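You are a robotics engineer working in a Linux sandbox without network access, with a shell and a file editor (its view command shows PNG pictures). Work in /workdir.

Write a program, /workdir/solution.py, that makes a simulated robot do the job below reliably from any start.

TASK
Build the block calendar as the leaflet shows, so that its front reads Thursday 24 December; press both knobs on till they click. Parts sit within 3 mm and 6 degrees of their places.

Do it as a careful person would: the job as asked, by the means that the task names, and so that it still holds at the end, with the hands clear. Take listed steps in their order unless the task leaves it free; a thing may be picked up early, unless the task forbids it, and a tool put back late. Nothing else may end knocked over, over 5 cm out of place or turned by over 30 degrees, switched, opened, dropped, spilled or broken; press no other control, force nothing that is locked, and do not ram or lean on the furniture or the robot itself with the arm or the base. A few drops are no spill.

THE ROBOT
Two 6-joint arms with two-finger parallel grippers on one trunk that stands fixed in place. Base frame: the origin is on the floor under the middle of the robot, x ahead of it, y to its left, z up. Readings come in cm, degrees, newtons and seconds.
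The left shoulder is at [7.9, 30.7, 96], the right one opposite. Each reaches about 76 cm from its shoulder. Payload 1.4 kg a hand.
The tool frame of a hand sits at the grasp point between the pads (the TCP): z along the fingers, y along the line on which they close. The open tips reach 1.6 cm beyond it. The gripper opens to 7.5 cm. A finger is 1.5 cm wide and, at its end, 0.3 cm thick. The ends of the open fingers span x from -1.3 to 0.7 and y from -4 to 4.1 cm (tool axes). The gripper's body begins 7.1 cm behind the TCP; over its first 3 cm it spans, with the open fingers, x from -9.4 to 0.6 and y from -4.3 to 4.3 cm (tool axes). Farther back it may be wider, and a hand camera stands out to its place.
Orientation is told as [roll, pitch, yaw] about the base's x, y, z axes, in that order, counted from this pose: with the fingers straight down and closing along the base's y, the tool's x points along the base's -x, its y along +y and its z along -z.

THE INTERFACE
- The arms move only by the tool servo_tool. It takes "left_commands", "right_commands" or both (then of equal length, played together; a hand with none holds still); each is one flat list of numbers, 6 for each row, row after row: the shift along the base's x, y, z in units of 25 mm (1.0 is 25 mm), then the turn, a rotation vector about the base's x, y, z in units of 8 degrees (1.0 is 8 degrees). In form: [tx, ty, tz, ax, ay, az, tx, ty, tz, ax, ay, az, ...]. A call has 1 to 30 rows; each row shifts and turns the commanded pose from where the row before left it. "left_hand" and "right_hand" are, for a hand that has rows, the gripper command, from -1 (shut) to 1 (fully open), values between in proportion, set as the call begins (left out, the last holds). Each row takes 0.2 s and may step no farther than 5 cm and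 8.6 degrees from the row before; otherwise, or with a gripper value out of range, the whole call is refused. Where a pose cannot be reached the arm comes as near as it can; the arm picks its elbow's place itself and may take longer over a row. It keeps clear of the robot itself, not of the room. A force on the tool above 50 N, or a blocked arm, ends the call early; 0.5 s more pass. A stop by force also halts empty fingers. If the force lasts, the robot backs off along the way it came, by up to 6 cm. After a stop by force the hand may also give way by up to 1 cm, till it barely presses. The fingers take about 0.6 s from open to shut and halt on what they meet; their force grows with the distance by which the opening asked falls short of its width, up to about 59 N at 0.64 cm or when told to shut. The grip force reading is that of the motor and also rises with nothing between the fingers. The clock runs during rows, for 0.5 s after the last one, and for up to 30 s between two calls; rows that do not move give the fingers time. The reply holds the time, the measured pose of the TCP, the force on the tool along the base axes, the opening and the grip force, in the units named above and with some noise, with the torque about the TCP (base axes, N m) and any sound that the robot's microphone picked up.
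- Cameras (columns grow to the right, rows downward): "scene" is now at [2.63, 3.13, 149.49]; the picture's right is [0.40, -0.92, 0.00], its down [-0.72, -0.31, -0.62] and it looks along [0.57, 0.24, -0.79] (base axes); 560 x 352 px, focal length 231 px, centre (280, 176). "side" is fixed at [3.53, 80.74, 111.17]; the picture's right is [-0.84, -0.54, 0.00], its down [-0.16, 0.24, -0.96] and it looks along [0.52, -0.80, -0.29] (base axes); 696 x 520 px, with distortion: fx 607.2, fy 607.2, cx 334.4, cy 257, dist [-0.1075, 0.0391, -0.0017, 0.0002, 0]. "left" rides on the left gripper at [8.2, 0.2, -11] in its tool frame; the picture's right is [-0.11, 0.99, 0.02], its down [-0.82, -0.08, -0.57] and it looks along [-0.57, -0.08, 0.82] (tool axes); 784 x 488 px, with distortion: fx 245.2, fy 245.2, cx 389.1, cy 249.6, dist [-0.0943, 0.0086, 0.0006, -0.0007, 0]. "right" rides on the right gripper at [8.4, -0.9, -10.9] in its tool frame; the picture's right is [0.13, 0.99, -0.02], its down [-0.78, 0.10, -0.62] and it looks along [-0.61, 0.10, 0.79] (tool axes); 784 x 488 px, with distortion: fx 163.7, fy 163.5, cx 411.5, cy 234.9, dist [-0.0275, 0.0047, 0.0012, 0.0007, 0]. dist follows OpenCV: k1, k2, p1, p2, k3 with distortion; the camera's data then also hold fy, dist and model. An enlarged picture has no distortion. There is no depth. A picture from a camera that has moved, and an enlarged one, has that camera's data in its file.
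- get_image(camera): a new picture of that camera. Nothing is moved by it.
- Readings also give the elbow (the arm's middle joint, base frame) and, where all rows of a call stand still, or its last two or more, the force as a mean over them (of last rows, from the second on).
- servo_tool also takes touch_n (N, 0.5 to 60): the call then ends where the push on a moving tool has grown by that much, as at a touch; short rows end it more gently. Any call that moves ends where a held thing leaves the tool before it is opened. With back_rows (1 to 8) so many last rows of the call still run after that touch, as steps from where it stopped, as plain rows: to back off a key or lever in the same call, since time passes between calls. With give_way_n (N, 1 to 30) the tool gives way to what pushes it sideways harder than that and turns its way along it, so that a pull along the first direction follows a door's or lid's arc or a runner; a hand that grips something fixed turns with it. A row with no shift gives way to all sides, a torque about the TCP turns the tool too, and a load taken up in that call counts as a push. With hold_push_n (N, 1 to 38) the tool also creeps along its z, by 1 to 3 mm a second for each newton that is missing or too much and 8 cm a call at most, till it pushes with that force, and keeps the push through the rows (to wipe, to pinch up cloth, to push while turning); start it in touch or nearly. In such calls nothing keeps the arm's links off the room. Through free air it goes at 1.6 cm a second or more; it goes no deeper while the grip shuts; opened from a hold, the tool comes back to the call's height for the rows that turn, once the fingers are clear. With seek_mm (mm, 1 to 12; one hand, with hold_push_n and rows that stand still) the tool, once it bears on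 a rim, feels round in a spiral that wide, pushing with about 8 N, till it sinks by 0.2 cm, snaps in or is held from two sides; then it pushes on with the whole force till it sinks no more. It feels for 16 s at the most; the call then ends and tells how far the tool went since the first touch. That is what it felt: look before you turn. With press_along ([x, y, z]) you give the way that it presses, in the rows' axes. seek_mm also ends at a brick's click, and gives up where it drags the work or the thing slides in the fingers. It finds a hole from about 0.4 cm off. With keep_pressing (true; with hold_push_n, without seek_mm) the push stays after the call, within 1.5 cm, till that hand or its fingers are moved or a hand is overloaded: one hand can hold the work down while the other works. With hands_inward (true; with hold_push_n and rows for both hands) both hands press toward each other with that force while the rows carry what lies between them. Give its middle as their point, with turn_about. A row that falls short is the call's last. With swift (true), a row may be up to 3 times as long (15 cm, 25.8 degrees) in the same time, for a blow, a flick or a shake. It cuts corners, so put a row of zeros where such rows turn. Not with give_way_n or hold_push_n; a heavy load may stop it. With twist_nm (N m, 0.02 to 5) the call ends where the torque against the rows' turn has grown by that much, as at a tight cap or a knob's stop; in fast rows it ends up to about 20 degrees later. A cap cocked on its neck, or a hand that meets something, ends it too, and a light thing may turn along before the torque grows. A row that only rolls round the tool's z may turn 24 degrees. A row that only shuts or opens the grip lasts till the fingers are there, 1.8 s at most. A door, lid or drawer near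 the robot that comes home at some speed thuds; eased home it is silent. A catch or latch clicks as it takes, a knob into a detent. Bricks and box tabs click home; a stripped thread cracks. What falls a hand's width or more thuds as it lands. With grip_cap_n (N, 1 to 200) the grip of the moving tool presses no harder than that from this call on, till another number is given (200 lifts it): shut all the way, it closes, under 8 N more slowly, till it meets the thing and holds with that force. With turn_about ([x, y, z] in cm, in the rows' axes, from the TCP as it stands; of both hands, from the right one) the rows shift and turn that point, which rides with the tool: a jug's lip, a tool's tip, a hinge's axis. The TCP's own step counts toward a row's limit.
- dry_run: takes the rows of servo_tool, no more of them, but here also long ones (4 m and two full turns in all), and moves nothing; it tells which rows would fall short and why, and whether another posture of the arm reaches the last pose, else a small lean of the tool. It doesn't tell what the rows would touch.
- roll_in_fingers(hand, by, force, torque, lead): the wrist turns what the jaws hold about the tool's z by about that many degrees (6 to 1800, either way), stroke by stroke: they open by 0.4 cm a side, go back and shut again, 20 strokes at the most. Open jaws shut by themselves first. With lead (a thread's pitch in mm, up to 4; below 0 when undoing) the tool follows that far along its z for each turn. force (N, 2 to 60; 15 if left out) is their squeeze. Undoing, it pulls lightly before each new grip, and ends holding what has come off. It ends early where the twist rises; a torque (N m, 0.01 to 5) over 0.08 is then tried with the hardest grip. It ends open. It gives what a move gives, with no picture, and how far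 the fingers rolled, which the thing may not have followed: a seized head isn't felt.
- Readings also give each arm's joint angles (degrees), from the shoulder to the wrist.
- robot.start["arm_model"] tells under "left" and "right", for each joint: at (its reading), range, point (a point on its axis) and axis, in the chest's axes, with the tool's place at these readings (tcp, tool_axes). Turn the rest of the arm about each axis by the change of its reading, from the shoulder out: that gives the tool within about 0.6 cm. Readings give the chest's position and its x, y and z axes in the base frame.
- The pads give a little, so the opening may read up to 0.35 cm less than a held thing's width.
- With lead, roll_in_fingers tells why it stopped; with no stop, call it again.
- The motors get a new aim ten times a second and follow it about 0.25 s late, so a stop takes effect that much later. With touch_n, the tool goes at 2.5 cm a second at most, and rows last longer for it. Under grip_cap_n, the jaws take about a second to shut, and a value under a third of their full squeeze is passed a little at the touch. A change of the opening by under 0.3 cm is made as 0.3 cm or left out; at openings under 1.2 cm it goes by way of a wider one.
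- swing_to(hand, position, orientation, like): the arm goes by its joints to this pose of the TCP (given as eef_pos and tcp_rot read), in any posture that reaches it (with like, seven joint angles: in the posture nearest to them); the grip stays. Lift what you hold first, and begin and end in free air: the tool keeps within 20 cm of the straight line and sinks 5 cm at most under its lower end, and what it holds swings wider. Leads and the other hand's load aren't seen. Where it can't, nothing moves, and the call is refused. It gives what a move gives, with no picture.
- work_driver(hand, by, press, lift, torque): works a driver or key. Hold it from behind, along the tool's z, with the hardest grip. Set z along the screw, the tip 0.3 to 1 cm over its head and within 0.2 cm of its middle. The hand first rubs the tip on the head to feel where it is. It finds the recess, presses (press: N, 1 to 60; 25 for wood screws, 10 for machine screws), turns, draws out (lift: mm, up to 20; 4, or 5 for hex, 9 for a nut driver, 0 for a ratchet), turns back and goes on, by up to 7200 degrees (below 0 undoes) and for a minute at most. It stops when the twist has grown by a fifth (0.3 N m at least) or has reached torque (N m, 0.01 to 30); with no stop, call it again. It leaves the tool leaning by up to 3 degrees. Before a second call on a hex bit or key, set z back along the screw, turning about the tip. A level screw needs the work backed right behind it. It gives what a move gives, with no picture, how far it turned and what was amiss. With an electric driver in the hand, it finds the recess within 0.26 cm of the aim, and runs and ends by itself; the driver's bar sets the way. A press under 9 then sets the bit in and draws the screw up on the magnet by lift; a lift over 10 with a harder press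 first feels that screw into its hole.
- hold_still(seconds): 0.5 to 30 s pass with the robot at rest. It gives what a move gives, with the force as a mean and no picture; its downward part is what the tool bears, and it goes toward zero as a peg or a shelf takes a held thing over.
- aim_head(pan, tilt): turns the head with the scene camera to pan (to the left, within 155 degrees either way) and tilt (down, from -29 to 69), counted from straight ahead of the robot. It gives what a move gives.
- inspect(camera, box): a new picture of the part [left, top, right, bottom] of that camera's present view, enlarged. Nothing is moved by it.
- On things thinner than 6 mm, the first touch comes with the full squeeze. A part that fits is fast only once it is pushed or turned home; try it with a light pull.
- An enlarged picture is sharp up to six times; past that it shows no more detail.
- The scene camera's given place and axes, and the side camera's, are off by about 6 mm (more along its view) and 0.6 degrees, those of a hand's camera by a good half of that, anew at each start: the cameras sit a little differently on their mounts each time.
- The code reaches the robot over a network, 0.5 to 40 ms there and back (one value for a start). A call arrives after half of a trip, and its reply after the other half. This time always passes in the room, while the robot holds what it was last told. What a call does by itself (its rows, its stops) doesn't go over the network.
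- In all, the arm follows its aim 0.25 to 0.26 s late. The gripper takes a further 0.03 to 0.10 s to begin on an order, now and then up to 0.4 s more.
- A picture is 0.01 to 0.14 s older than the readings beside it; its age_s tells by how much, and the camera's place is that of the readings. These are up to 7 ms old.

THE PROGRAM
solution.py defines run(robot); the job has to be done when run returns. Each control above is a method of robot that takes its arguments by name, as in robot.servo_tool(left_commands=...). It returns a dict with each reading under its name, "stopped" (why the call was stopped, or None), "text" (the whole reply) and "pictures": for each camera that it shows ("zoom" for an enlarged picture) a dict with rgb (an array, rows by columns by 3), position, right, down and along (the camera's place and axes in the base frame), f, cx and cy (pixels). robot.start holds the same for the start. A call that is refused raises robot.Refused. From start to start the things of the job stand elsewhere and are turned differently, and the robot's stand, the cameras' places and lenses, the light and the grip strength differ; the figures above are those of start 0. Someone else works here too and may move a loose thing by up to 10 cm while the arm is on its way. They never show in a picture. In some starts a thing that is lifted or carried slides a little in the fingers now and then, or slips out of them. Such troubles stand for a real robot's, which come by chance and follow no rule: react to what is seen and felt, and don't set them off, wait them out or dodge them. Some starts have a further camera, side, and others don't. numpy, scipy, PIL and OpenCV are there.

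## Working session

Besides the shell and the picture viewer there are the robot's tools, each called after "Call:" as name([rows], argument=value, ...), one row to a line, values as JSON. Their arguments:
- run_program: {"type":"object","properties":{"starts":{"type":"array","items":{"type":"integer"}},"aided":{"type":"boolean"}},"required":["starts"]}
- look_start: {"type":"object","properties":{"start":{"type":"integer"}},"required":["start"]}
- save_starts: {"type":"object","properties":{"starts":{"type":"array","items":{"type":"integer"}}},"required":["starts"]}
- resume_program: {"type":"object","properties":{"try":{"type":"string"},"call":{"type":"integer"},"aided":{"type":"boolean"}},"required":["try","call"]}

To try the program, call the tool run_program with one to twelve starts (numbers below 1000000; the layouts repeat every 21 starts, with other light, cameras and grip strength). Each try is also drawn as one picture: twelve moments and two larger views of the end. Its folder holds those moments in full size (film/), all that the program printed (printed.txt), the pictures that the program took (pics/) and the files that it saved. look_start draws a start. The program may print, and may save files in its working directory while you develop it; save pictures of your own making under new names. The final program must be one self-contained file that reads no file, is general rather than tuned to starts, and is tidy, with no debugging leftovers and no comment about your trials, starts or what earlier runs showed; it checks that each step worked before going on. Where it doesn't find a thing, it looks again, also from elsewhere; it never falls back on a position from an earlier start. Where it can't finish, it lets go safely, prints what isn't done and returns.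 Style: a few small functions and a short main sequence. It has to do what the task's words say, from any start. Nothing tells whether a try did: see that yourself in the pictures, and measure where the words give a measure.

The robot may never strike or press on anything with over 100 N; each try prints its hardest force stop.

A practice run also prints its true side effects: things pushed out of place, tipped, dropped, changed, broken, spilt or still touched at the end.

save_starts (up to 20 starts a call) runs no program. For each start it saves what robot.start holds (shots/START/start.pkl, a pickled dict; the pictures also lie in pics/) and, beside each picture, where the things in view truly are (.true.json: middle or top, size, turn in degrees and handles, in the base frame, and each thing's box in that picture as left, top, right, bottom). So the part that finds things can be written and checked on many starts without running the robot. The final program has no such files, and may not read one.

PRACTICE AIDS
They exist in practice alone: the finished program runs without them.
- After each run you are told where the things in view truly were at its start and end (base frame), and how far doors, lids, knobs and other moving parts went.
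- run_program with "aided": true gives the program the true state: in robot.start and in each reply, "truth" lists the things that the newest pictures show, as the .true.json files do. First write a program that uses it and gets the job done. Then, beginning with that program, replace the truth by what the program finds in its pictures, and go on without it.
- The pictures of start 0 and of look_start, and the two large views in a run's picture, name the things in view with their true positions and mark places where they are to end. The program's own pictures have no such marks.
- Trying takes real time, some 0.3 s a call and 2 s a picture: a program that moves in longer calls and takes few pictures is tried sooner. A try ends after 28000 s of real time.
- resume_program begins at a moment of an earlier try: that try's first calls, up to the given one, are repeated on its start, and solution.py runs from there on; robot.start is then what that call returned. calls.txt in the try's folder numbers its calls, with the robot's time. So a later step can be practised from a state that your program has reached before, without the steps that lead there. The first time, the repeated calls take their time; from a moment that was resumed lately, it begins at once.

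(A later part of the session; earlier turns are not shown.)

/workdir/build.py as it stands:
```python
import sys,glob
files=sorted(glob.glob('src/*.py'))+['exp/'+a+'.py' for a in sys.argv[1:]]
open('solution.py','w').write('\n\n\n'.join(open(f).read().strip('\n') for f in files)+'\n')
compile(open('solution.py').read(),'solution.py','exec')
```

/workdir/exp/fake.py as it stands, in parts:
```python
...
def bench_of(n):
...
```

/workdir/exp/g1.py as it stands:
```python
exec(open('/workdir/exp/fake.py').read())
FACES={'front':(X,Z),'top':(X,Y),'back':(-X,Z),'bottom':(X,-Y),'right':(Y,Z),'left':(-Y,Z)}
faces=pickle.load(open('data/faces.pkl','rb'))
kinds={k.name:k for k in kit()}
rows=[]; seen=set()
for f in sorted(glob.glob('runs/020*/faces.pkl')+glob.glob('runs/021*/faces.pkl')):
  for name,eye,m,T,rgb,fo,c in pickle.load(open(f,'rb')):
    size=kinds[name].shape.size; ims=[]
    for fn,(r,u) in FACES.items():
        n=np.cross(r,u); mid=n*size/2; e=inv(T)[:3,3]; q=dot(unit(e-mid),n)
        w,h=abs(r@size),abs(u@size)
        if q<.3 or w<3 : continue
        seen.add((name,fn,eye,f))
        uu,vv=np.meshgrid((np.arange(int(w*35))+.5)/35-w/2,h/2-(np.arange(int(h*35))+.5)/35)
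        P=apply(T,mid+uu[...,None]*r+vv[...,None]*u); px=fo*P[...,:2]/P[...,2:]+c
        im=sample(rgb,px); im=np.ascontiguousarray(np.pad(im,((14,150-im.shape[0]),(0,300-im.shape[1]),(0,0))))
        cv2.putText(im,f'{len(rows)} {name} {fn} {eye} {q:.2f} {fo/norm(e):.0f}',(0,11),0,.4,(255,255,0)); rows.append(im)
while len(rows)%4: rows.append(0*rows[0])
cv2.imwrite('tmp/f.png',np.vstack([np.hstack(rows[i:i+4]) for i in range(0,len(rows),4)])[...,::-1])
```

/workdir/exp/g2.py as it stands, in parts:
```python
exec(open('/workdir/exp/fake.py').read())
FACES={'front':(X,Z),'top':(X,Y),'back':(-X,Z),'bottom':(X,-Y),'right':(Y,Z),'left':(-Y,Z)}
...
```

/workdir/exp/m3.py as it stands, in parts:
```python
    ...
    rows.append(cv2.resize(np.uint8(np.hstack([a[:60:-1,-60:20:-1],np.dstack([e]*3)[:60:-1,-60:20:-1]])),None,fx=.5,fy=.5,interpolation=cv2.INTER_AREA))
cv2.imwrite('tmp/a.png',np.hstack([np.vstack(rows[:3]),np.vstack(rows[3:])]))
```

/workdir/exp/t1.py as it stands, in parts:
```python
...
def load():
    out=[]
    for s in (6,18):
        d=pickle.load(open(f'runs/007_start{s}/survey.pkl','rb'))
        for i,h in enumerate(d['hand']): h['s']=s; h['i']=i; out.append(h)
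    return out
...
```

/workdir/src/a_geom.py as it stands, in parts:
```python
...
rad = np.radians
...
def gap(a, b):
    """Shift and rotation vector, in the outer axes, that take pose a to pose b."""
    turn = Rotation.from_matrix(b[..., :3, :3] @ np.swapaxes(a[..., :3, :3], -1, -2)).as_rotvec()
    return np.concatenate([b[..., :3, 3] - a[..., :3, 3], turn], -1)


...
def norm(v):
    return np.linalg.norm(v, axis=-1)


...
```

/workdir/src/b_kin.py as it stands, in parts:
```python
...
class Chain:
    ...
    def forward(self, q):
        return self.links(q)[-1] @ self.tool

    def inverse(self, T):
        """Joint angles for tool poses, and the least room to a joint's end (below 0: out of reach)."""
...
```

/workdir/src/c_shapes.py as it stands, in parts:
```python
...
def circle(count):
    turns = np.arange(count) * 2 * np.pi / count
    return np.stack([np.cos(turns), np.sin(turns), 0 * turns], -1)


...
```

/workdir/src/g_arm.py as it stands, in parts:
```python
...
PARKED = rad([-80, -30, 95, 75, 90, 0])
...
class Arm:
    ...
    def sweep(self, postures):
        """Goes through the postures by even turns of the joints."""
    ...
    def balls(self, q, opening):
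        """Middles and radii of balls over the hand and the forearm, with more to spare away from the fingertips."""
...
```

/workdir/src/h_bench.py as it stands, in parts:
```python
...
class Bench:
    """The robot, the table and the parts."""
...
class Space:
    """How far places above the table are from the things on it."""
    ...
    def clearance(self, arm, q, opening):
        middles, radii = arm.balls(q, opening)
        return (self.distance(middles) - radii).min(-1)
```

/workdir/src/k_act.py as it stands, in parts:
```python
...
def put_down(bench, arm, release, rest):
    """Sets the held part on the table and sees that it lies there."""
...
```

View /workdir/tmp/f.png

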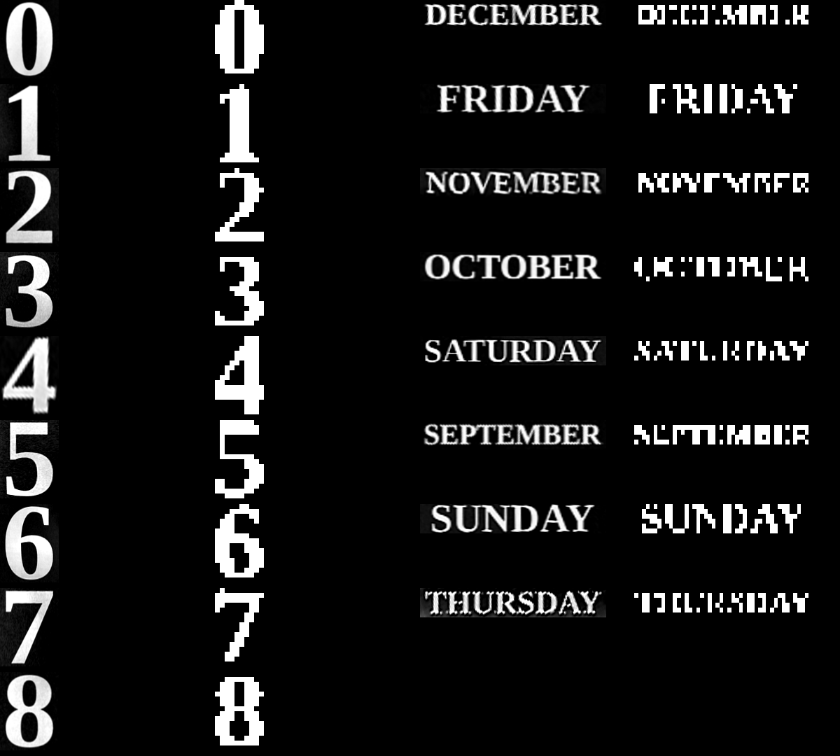

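Call:
run_program(starts=[14], aided=true)

```text
start 14: the program ran to its end; ended at 183 s after 138 calls; force stops 0; side effects: none; picture: runs/022_start14/film.png
truly, at the start (base frame, cm): calendar plinth middle [49.6, 16.4, 76.1], turned -116.0 degrees; red number cube middle [48.1, 44.3, 76.9], turned -79.0 degrees; green number cube middle [47.4, 3.8, 76.9], turned -5.0 degrees; weekday bar middle [35.9, 19.4, 75.8], turned -130.0 degrees; month bar middle [42.6, -6.4, 75.8], turned -105.0 degrees; side post middle [42.8, 35.0, 78.7], turned 109.0 degrees; side post middle [59.1, 0.1, 78.7], turned -111.0 degrees; top rail middle [57.4, -11.5, 75.5], turned -35.0 degrees; red knob middle [30.7, -9.4, 75.6], turned -50.0 degrees; red knob middle [36.9, -24.4, 75.6], turned -156.0 degrees; post holder middle [54.4, 35.0, 77.4], turned -135.0 degrees
truly, at the end (base frame, cm): 
[]
real time 150
```

```bash
cd /workdir && grep -A2 "lower" runs/022_start14/log.txt | cut -c1-130; sed -i 's/(48,6)/(96,8)/' exp/g2.py; python3 exp/g2.py >/dev/null; rm -f tmp/*.png && sed -i "s#runs/020\*/faces.pkl')+glob.glob('runs/021\*#runs/022*/faces.pkl')+glob.glob('runs/023*#" exp/g1.py && python3 exp/g1.py
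```

```text
   lower -0.18 in 6 calls [ 0.09 -0.06]
   in hand [-0.02 -0.01  1.73] low -0.05
      v45 l weekday bar True m0.90 sh0.90 chi1 [ 0.4   0.3  -0.34] [ 1.3 -0.1  0.3]
--
   lower 0.23 in 5 calls [0.13 0.18]
   in hand [0.14 0.   1.96] low 0.33
      v74 r month bar   True m0.94 sh0.93 chi2 [-0.14  0.52 -0.  ] [-1.5 -0.2 -0.4]
--
   lower -0.09 in 6 calls [ 0.08 -0.26]
   in hand [ 0.07 -0.01  1.84] low 0.04
      v105 l weekday bar True m0.92 sh0.93 chi0 [ 0.14  0.09 -0.1 ] [-1.1  0.6 -0.3]
--
   lower 0.42 in 6 calls [ 0.11 -0.2 ]
   in hand [0.1  0.03 1.92] low 0.58
      v135 r month bar   True m0.94 sh1.00 chi2 [-0.47 -0.87  0.35] [ 0.1 -0.3  0. ]
```

View /workdir/tmp/f.png

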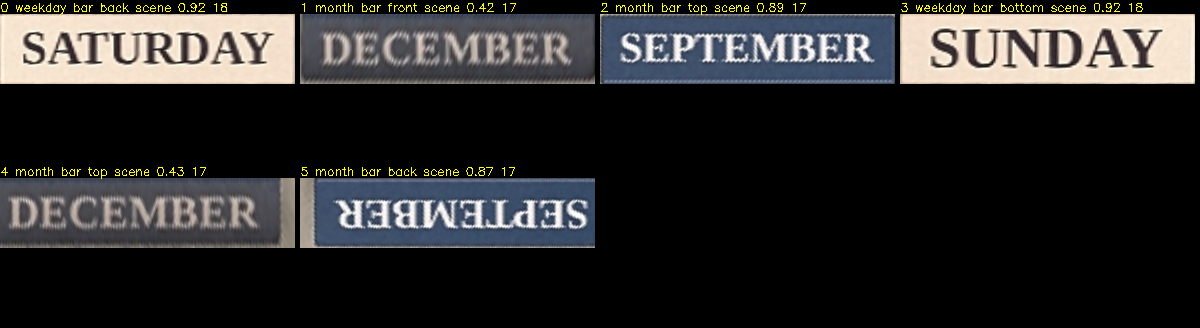

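```bash
cd /workdir && awk '($1>=33&&$1<=44)||($1>=63&&$1<=73)||($1>=123&&$1<=134)' runs/022_start14/moves.txt; grep -B5 "lower 0.42" runs/022_start14/log.txt | cut -c1-130;  grep plan_part runs/022_start14/log.txt | tail -2 | cut -c60-
```

```text
34 l 4 p [32.02 11.21 77.86] F [-1.6  0.7  1.9] lead [ 0.   1.1 -0.5 -0.4  0.4 -0.1] w 1.89
35 l 1 p [31.88 11.38 77.51] F [-0.9  0.4  2.9] lead [-0.1  1.  -0.4 -0.9 -0.1 -0.2] w 1.89
36 l 1 p [31.94 11.3  77.03] F [-1.7  0.1  2.1] lead [ 0.2  0.6 -0.6  0.   0.   0.1] w 1.89
37 l 1 p [32.13 11.28 76.85] F [-1.9 -0.1  0.6] lead [-0.   1.2 -0.3 -0.7  0.3 -0.1] w 1.89
38 l 1 p [32.1  11.25 76.75] F [-0.1 -0.5  3.8] lead [ 0.1  1.1  0.3 -0.4  0.9 -0.1] w 1.87
39 l 1 p [32.07 11.18 76.73] F [-0.9  0.6  4.6] lead [ 0.2  1.5 -0.1 -0.4  1.5 -0.3] w 1.87
40 l 1 p [32.06 11.26 76.83] F [-0.7 -1.   2.3] lead [ 0.2  0.1 -0.  -0.2  0.3 -0. ] w 1.87
41 l 2 p [31.97 11.23 77.02] F [ 0.3 -1.2 -0.8] lead [ 0.1  0.1 -0.  -0.1  0.7  0.1] w 2.58
42 l 7 p [31.69 13.71 76.86] F [-1.7 -2.8 -0.3] lead [-0.1 -0.6 -0.4  0.6  0.1 -0.5] w 2.57
43 l 6 p [31.56 15.48 77.75] F [-1.2 -1.8 -1. ] lead [-0.3 -1.   0.  -0.1 -0.2 -0.3] w 2.57
44 l 4 p [31.34 15.5  81.38] F [ 1.4 -1.3 -3.9] lead [ 0.1 -0.2 -0.1  0.4  0.   0.2] w 2.57
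64 r 4 p [38.65 -5.66 78.03] F [-1.3 -2.3  3.3] lead [-0.   1.1 -0.2 -1.3  0.6  0.6] w 1.87
65 r 1 p [38.5  -5.6  77.52] F [-0.6 -2.3  2.5] lead [ 0.1  0.6  0.4 -0.   0.3  0.3] w 1.87
66 r 1 p [38.7  -5.74 77.28] F [-1.  -0.7  1.1] lead [ 0.   0.9 -0.4 -0.2 -0.4  0.4] w 1.87
67 r 1 p [38.62 -5.43 77.28] F [-0.7 -2.1  3.9] lead [ 0.   1.2  0.1 -0.5 -0.9  0.5] w 1.87
68 r 1 p [38.75 -5.61 77.25] F [-1.1  0.1  4.3] lead [-0.1  1.4  0.5 -0.5 -1.   0.8] w 1.85
69 r 1 p [38.67 -5.49 77.35] F [ 1.7 -1.3 -0.4] lead [-0.2  0.1  0.1 -0.2 -0.1 -0.1] w 1.87
70 r 2 p [38.69 -5.55 77.44] F [ 0.4 -0.4 -0.9] lead [ 0.  -0.   0.2 -0.4 -0.3 -0.1] w 2.57
71 r 7 p [36.52 -4.85 77.36] F [ 1.4 -0.9 -0.8] lead [ 0.4 -0.2 -0.   1.1 -0.4  0.8] w 2.57
72 r 5 p [34.77 -4.46 78.1 ] F [ 1.3 -0.7 -1.7] lead [ 0.3 -1.3  0.1 -0.4  0.3  0.1] w 2.57
73 r 4 p [34.77 -4.58 81.79] F [ 0.4  2.6 -1.8] lead [ 0.1 -0.2  0.   0.5  0.1  0.2] w 2.57
124 r 4 p [34.25 20.59 77.81] F [-0.5 -2.3  2.1] lead [ 0.3  0.8 -0.7 -0.4  0.5  0.3] w 1.87
125 r 1 p [34.28 20.61 77.49] F [-1.5 -1.8  1.3] lead [ 0.3  1.  -0.7 -0.2  0.7 -0.3] w 1.87
126 r 1 p [34.28 20.61 77.5 ] F [-0.5 -3.1  2.5] lead [ 0.3  1.6 -1.  -0.5  0.7 -0.3] w 1.87
127 r 1 p [34.28 20.61 77.5 ] F [-1.7 -3.   2.2] lead [ 0.3  2.  -1.1 -0.8  0.7 -0.3] w 1.87
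128 r 1 p [34.28 20.61 77.5 ] F [-0.5 -2.1  2.2] lead [ 0.3  2.3 -1.2 -1.1  0.7 -0.3] w 1.87
129 r 2 p [34.31 20.59 77.48] F [-1.3 -2.7  2.1] lead [ 0.4  2.7 -1.4 -1.3  0.7 -0.3] w 1.87
130 r 1 p [34.38 20.47 77.66] F [ 1.3  2.9 -4.9] lead [ 0.2  0.5 -0.3 -0.3  0.2 -0. ] w 1.87
131 r 2 p [34.46 20.72 78.44] F [ 0.5  2.4 -3. ] lead [ 0.1  0.9 -0.  -0.2  0.4  0. ] w 2.57
132 r 7 p [33.5  18.53 79.2 ] F [ 0.2  2.3 -2.2] lead [-0.1  1.3  0.2 -2.3  0.3 -0.2] w 2.57
133 r 6 p [32.73 17.03 81.21] F [-0.3  3.1 -3. ] lead [-0.2  1.4  0.2 -2.3  0.1 -0.2] w 2.57
134 r 4 p [32.74 17.16 84.83] F [ 1.   2.9 -3. ] lead [ 0.1 -0.9  0.6  0.8  0.5 -0.1] w 2.57
      v120 r month bar   True m0.92 sh0.64 chi1 [0.04 0.   0.1 ] [-0.9  0.4  0.6]
> put_down ['right'] call 120 t=129
      v122 r post        True m0.90 sh1.00 chi2 [-0.45  0.23 -0.36] [ 0.5 -1.  -0. ]
      v122 r red cube    True m0.79 sh0.80 chi0 [ 0.06  0.05 -0.07] [-0.3  0.1 -0. ]
      v123 r month bar   True m0.94 sh0.65 chi0 [0.01 0.   0.01] [-0. -0. -0.]
   lower 0.42 in 6 calls [ 0.11 -0.2 ]
0. -1.  0.] right q [ 36.  45.  88.  40.  87. -25.] tilt 8.0 to [35.  22.2] up [ 0.   -0.47  0.88] yaw -30.0 tilt 62.0
0.  0.  1.] left q [ 15.  32. 113.  35.  90. -15.] tilt 0.0 home
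```

```bash
cd /workdir && cat > exp/dry0.py <<'E'
def run(robot):
    print(robot.start['right_joint angles'], robot.start['right_elbow'], robot.start['text'][:200])
    r=robot.dry_run(right_commands=[0,0,-.2,0,0,0]*3); print(r)
    r=robot.servo_tool(right_commands=[0,0,-.2,0,0,0]); print(r['stopped'],[l for l in r['text'].split('\n') if not l.startswith(('left_','right_'))])
    r=robot.dry_run(right_commands=[0,0,1,0,0,0]); print(r)
E
python3 build.py dry0
```

```text
(no output)
```

Call:
resume_program(try="022_start14", call=125)

```text
start 14: the program ran to its end; ended at 162 s after 3 calls; force stops 0; side effects: cal month is still touched; picture: runs/023_start14/film.png
truly, at the start (base frame, cm): calendar plinth middle [49.6, 16.4, 76.1], turned -116.0 degrees; red number cube middle [48.1, 44.3, 76.9], turned -79.0 degrees; green number cube middle [47.4, 3.8, 76.9], turned -5.0 degrees; weekday bar middle [35.9, 19.4, 75.8], turned -130.0 degrees; month bar middle [42.6, -6.4, 75.8], turned -105.0 degrees; side post middle [42.8, 35.0, 78.7], turned 109.0 degrees; side post middle [59.1, 0.1, 78.7], turned -111.0 degrees; top rail middle [57.4, -11.5, 75.5], turned -35.0 degrees; red knob middle [30.7, -9.4, 75.6], turned -50.0 degrees; red knob middle [36.9, -24.4, 75.6], turned -156.0 degrees; post holder middle [54.4, 35.0, 77.4], turned -135.0 degrees
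truly, at the end (base frame, cm): 
[67.2, 55.3, 0.0, 109.1, -52.8, 90.7, -87.8] [15.2, -8.1, 111.0] time_s: 160.9
left_eef_pos: [9.79, 50.11, 113.64]
left_tcp_rot: [-0.2, -40.8, 80.1]
left_ft_force: [1.3, -0.3, -0.8]
left_moment: [0.08, -0.04, 0.0]
left_grip_width: 2.57
left_grasp_force: 0.1
left_jo
{'stopped': None, 'text': "right hand would fall short: row 1, 2, 3 (row 1: the arm would meet the robot's body; short by 0.5 cm and 0.0 degrees; no clear posture reaches the last pose from here; it does with the tool turned by [-11.0, 1.0, -10.0] degrees about the base axes)", 'right hand would fall short': "row 1, 2, 3 (row 1: the arm would meet the robot's body; short by 0.5 cm and 0.0 degrees; no clear posture reaches the last pose from here; it does with the tool turned by [-11.0, 1.0, -10.0] degrees about the base axes)", 'pictures': {}}
None ['time_s: 161.7', "right hand out of reach, approached as far as the arm can: row 1 (row 1: the arm would meet the robot's body; short by 0.5 cm and 0.0 degrees)", "right joints allow a turn about the tool's z of: [210.0, 0.0]", 'chest position: [0.0, 0.02, 96.01]', 'chest axes: [[1.0, 0.0, 0.0], [0.0, 1.0, 0.0], [0.0, 0.0, 1.0]]', 'head pan, tilt: [0.1, 58.1]']
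{'stopped': None, 'text': 'every row is in reach', 'every row is in reach': '', 'pictures': {}}
```

```bash
cd /workdir && cat > exp/dry1.py <<'E'
def run(robot):
    import pickle,time
    bench=Bench(robot); rng=np.random.default_rng(1); out=[]
    for arm in bench.arms: arm.sweep([np.append(arm.q[0],PARKED[1:]),PARKED])
    for arm in bench.arms:
        arm.sweep([np.append(0,PARKED[1:]),rad([20,10,100,70,90,0])]); t=time.time()
        while time.time()-t<200:
            q=rad(rng.uniform([-40,0,20,-85,10,-115],[85,95,160,85,170,115]))
            if rng.random()<.6: q[0]=rad(rng.uniform(45,85))
            T=arm.chain.forward(q)
            if not(75<T[2,3]<95 and T[0,3]>20 and T[2,2]<-.3) or arm.chain.inverse(T)[1]<rad(4): continue
            poses=arm.chain.forward(np.linspace(arm.aim,q,7)); rows=gap(poses[:-1],poses[1:])/np.repeat([2.5,rad(8)],3)
            r=robot.dry_run(**{f'{arm.name}_commands':rows.ravel().tolist()}); out.append((arm.name,q,r['text']))
        arm.sweep([np.append(0,PARKED[1:]),PARKED])
    pickle.dump(out,open('dry.pkl','wb')); print(len(out),np.degrees(arm.chain.limits))
E
python3 build.py dry1
```

```text
(no output)
```

Call:
run_program(starts=[14], aided=true)

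```text
start 14: the program ran to its end; ended at 139 s after 5647 calls; force stops 0; side effects: none; picture: runs/024_start14/film.png
truly, at the start (base frame, cm): calendar plinth middle [49.6, 16.4, 76.1], turned -116.0 degrees; red number cube middle [48.1, 44.3, 76.9], turned -79.0 degrees; green number cube middle [47.4, 3.8, 76.9], turned -5.0 degrees; weekday bar middle [35.9, 19.4, 75.8], turned -130.0 degrees; month bar middle [42.6, -6.4, 75.8], turned -105.0 degrees; side post middle [42.8, 35.0, 78.7], turned 109.0 degrees; side post middle [59.1, 0.1, 78.7], turned -111.0 degrees; top rail middle [57.4, -11.5, 75.5], turned -35.0 degrees; red knob middle [30.7, -9.4, 75.6], turned -50.0 degrees; red knob middle [36.9, -24.4, 75.6], turned -156.0 degrees; post holder middle [54.4, 35.0, 77.4], turned -135.0 degrees
truly, at the end (base frame, cm): calendar plinth middle [49.6, 16.4, 76.1], turned -116.0 degrees; red number cube middle [48.1, 44.3, 76.9], turned -79.0 degrees; green number cube middle [47.4, 3.8, 76.9], turned -5.0 degrees; weekday bar middle [35.9, 19.4, 75.8], turned -130.0 degrees; month bar middle [42.6, -6.4, 75.8], turned -105.0 degrees; side post middle [42.8, 35.0, 78.7], turned 109.0 degrees; side post middle [59.1, 0.1, 78.7], turned -111.0 degrees; top rail middle [57.4, -11.5, 75.5], turned -35.0 degrees; red knob middle [30.7, -9.4, 75.6], turned -50.0 degrees; red knob middle [36.9, -24.4, 75.6], turned -156.0 degrees
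5638 [[-148.  173.]
 [ -88.  118.]
 [   2.  175.]
 [ -88.   88.]
 [   2.  178.]
 [-118.  118.]]
```

```bash
cd /workdir && rm -f tmp/*.png && cat > exp/dry2.py <<'E'
exec(open('/workdir/exp/fake.py').read())
import re
D=pickle.load(open('runs/024_start14/dry.pkl','rb')); b=bench_of(14); b.clutter[:]=0; sp=Space(b,b.parts)
print(collections.Counter(re.sub(r'[-\d.,\[\] ]+',' ',t.split(';')[0]) for _,_,t in D))
im=np.full((500,1500,3),255,np.uint8); n=0
for name,q,t in D:
    arm=b.arms[name=='right']; bad='short' in t and ' 6 (' in t; c=sp.clearance(arm,q,7.5)
    if c<.2: continue
    d=np.degrees(q); col=(0,0,255) if bad else (0,160,0)
    cv2.circle(im,(int((d[0]-40)*10),int(500-d[1]*5)),2,col,-1)
    if d[0]<58:
        cv2.circle(im,(int(750+d[3]*2.7),int(500-d[4]*2.7)),2,col,-1); cv2.circle(im,(int(1250+d[5]*2),int(500-d[2]*3)),2,col,-1)
        if bad and n<15: n+=1; print(d.round(),arm.chain.forward(q)[:3,3],round(c,1),t[t.index('('):][:70])
cv2.imwrite('tmp/a.png',im)
E
python3 exp/dry2.py
```

```text
Counter({'every row is in reach': 4654, "right hand would fall short: row (row : the arm would meet the robot's body": 512, "left hand would fall short: row (row : the arm would meet the robot's body": 460, 'left hand would fall short: row (row : the arm would meet the other arm': 7, 'right hand would fall short: row (row : the arm would meet the other arm': 5})
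[ 46.  12. 135.  31.  71. -65.] [22.05 11.2  79.96] 0.3 (row 6: the arm would meet the robot's body; short by 0.5 cm and 2.0 d
[ 46.  49. 122.  67. 128.  20.] [20.3  28.24 82.05] 0.4 (row 6: the arm would meet the robot's body; short by 1.3 cm and 7.0 d
[ 47.  28. 119.  13.  22. -49.] [20.16 -5.84 85.28] 2.2 (row 6: the arm would meet the robot's body; short by 0.7 cm and 3.0 d
[ 22.  45. 136.  53. 139. -26.] [20.65 39.1  83.33] 1.8 (row 6: the arm would meet the robot's body; short by 1.2 cm and 6.0 d
[ 24.   4. 152.  30. 136.  86.] [24.86 31.48 80.44] 2.5 (row 6: the arm would meet the robot's body; short by 2.7 cm and 14.0 
[ 19.  35. 120.  69.  83.  94.] [20.22 18.31 81.09] 2.6 (row 6: the arm would meet the robot's body; short by 0.4 cm and 2.0 d
[ 56.  42.  97.  57.  70. -69.] [22.05  2.7  77.76] 0.7 (row 6: the arm would meet the robot's body; short by 0.4 cm and 1.0 d
[ 52.  34. 123.  58. 112. -23.] [21.81 22.5  81.95] 1.7 (row 6: the arm would meet the robot's body; short by 0.6 cm and 4.0 d
[ 33.  22. 137.  10.  93.  43.] [27.76 13.06 75.43] 0.9 (row 6: the arm would meet the robot's body; short by 0.7 cm and 1.0 d
[ 54.  59.  98.  72. 145.  96.] [29.48 16.71 75.79] 1.7 (row 6: the arm would meet the robot's body; short by 2.3 cm and 13.0 
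[-24.  34. 127.  62.  26. -62.] [26.49 24.6  84.71] 0.9 (row 6: the arm would meet the robot's body; short by 0.1 cm and 3.0 d
[ -8.   5. 145.  41.  59.   9.] [20.55 22.77 84.17] 3.7 (row 6: the arm would meet the robot's body; short by 0.7 cm and 3.0 d
[ 46.  19. 154. -44.  44. -97.] [25.64 -2.94 83.95] 1.1 (row 6: the arm would meet the robot's body; short by 1.7 cm and 9.0 d
[ 52.  25. 132.   0.  59. -55.] [23.25 -1.12 77.  ] 1.1 (row 6: the arm would meet the robot's body; short by 0.5 cm and 2.0 d
[ 52.  40. 107.  56.  68. -82.] [21.05  6.89 76.84] 0.3 (row 6: the arm would meet the robot's body; short by 1.2 cm and 4.0 d
```

View /workdir/tmp/a.png

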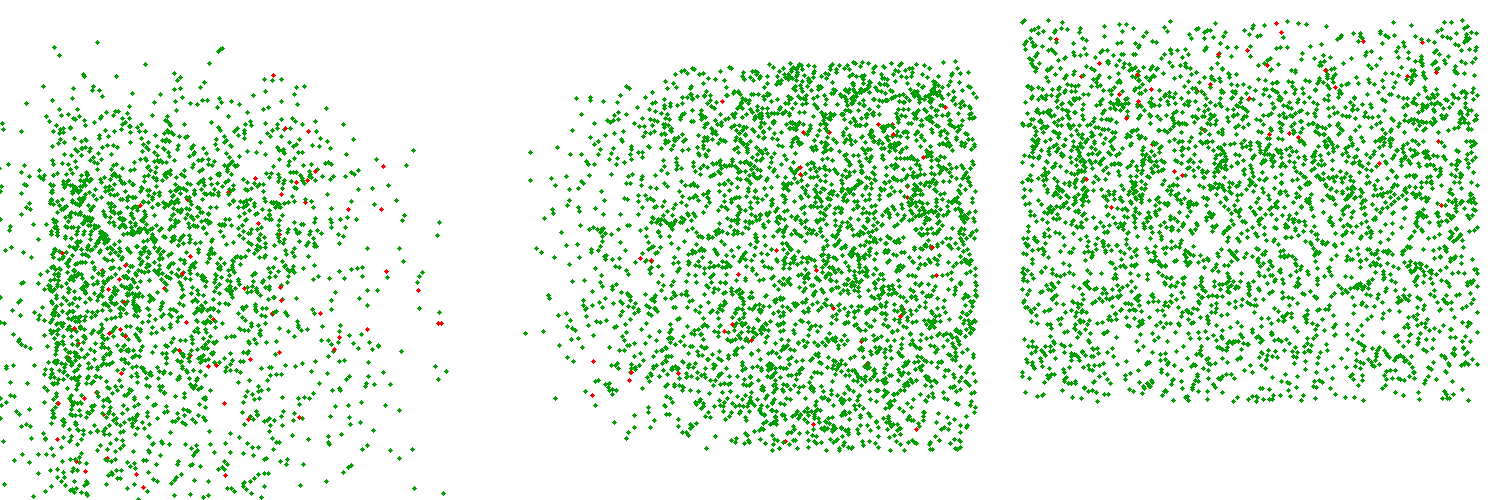

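```bash
cd /workdir && cat > exp/dry2.py <<'E'
exec(open('/workdir/exp/fake.py').read())
D=[d for d in pickle.load(open('runs/024_start14/dry.pkl','rb')) if 'other arm' not in d[2]]; b=bench_of(14)
bad=np.array(['short' in t and ' 6 (' in t for _,_,t in D])
M=np.array([b.arms[n=='right'].balls(q,7.5)[0] for n,q,_ in D]); R=b.arms[0].balls(D[0][1],7.5)[1]
print(b.arms[0].chain.points[:2],bad.sum())
def clr(x,z): return norm(np.maximum(M[...,::2]-(x,z),0))-R
for z in (89.5,90.5,91.5,92.5):
    print(z,[(x,int((bad&(clr(x,z).min(1)>.2)).sum()),int((~bad&(clr(x,z).min(1)<=.2)).sum())) for x in (13.5,14.5,15,15.5,16,17)])
c=clr(15.5,90.5)
for i in np.nonzero(bad&(c.min(1)>.2))[0]: print(np.degrees(D[i][1]).round(),c[i].min().round(1),c[i].argmin()-len(R),M[i,c[i].argmin()],D[i][2].split(';')[1])
E
python3 exp/dry2.py
```

```text
[[ 6.   30.02 91.92]
 [ 7.73 29.02 96.01]] 972
89.5 [(13.5, 77, 382), (14.5, 34, 485), (15, 18, 556), (15.5, 6, 633), (16, 1, 716), (17, 1, 905)]
90.5 [(13.5, 66, 433), (14.5, 29, 557), (15, 15, 627), (15.5, 6, 713), (16, 1, 805), (17, 1, 990)]
91.5 [(13.5, 63, 492), (14.5, 29, 622), (15, 15, 701), (15.5, 6, 789), (16, 1, 881), (17, 1, 1089)]
92.5 [(13.5, 57, 538), (14.5, 27, 680), (15, 14, 762), (15.5, 5, 858), (16, 1, 956), (17, 1, 1166)]
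[ 47.  28. 119.  13.  22. -49.] 0.4 -98 [15.93 -4.68 85.44]  short by 0.7 cm and 3.0 degrees
[ 24.   4. 152.  30. 136.  86.] 0.4 -6 [18.83 18.66 82.5 ]  short by 2.7 cm and 14.0 degrees
[ 19.  35. 120.  69.  83.  94.] 0.6 -56 [16.16 18.54 82.75]  short by 0.4 cm and 2.0 degrees
[ -8.   5. 145.  41.  59.   9.] 2.2 -26 [18.17 30.46 85.93]  short by 0.7 cm and 3.0 degrees
[ 61.  36. 118.   1. 114. 104.] 0.3 -6 [ 18.77 -12.81  83.82]  short by 0.6 cm and 2.0 degrees
[ 48.  31. 110.  44.  51. -38.] 0.4 -56 [15.91 -1.68 82.45]  short by 0.7 cm and 2.0 degrees
```

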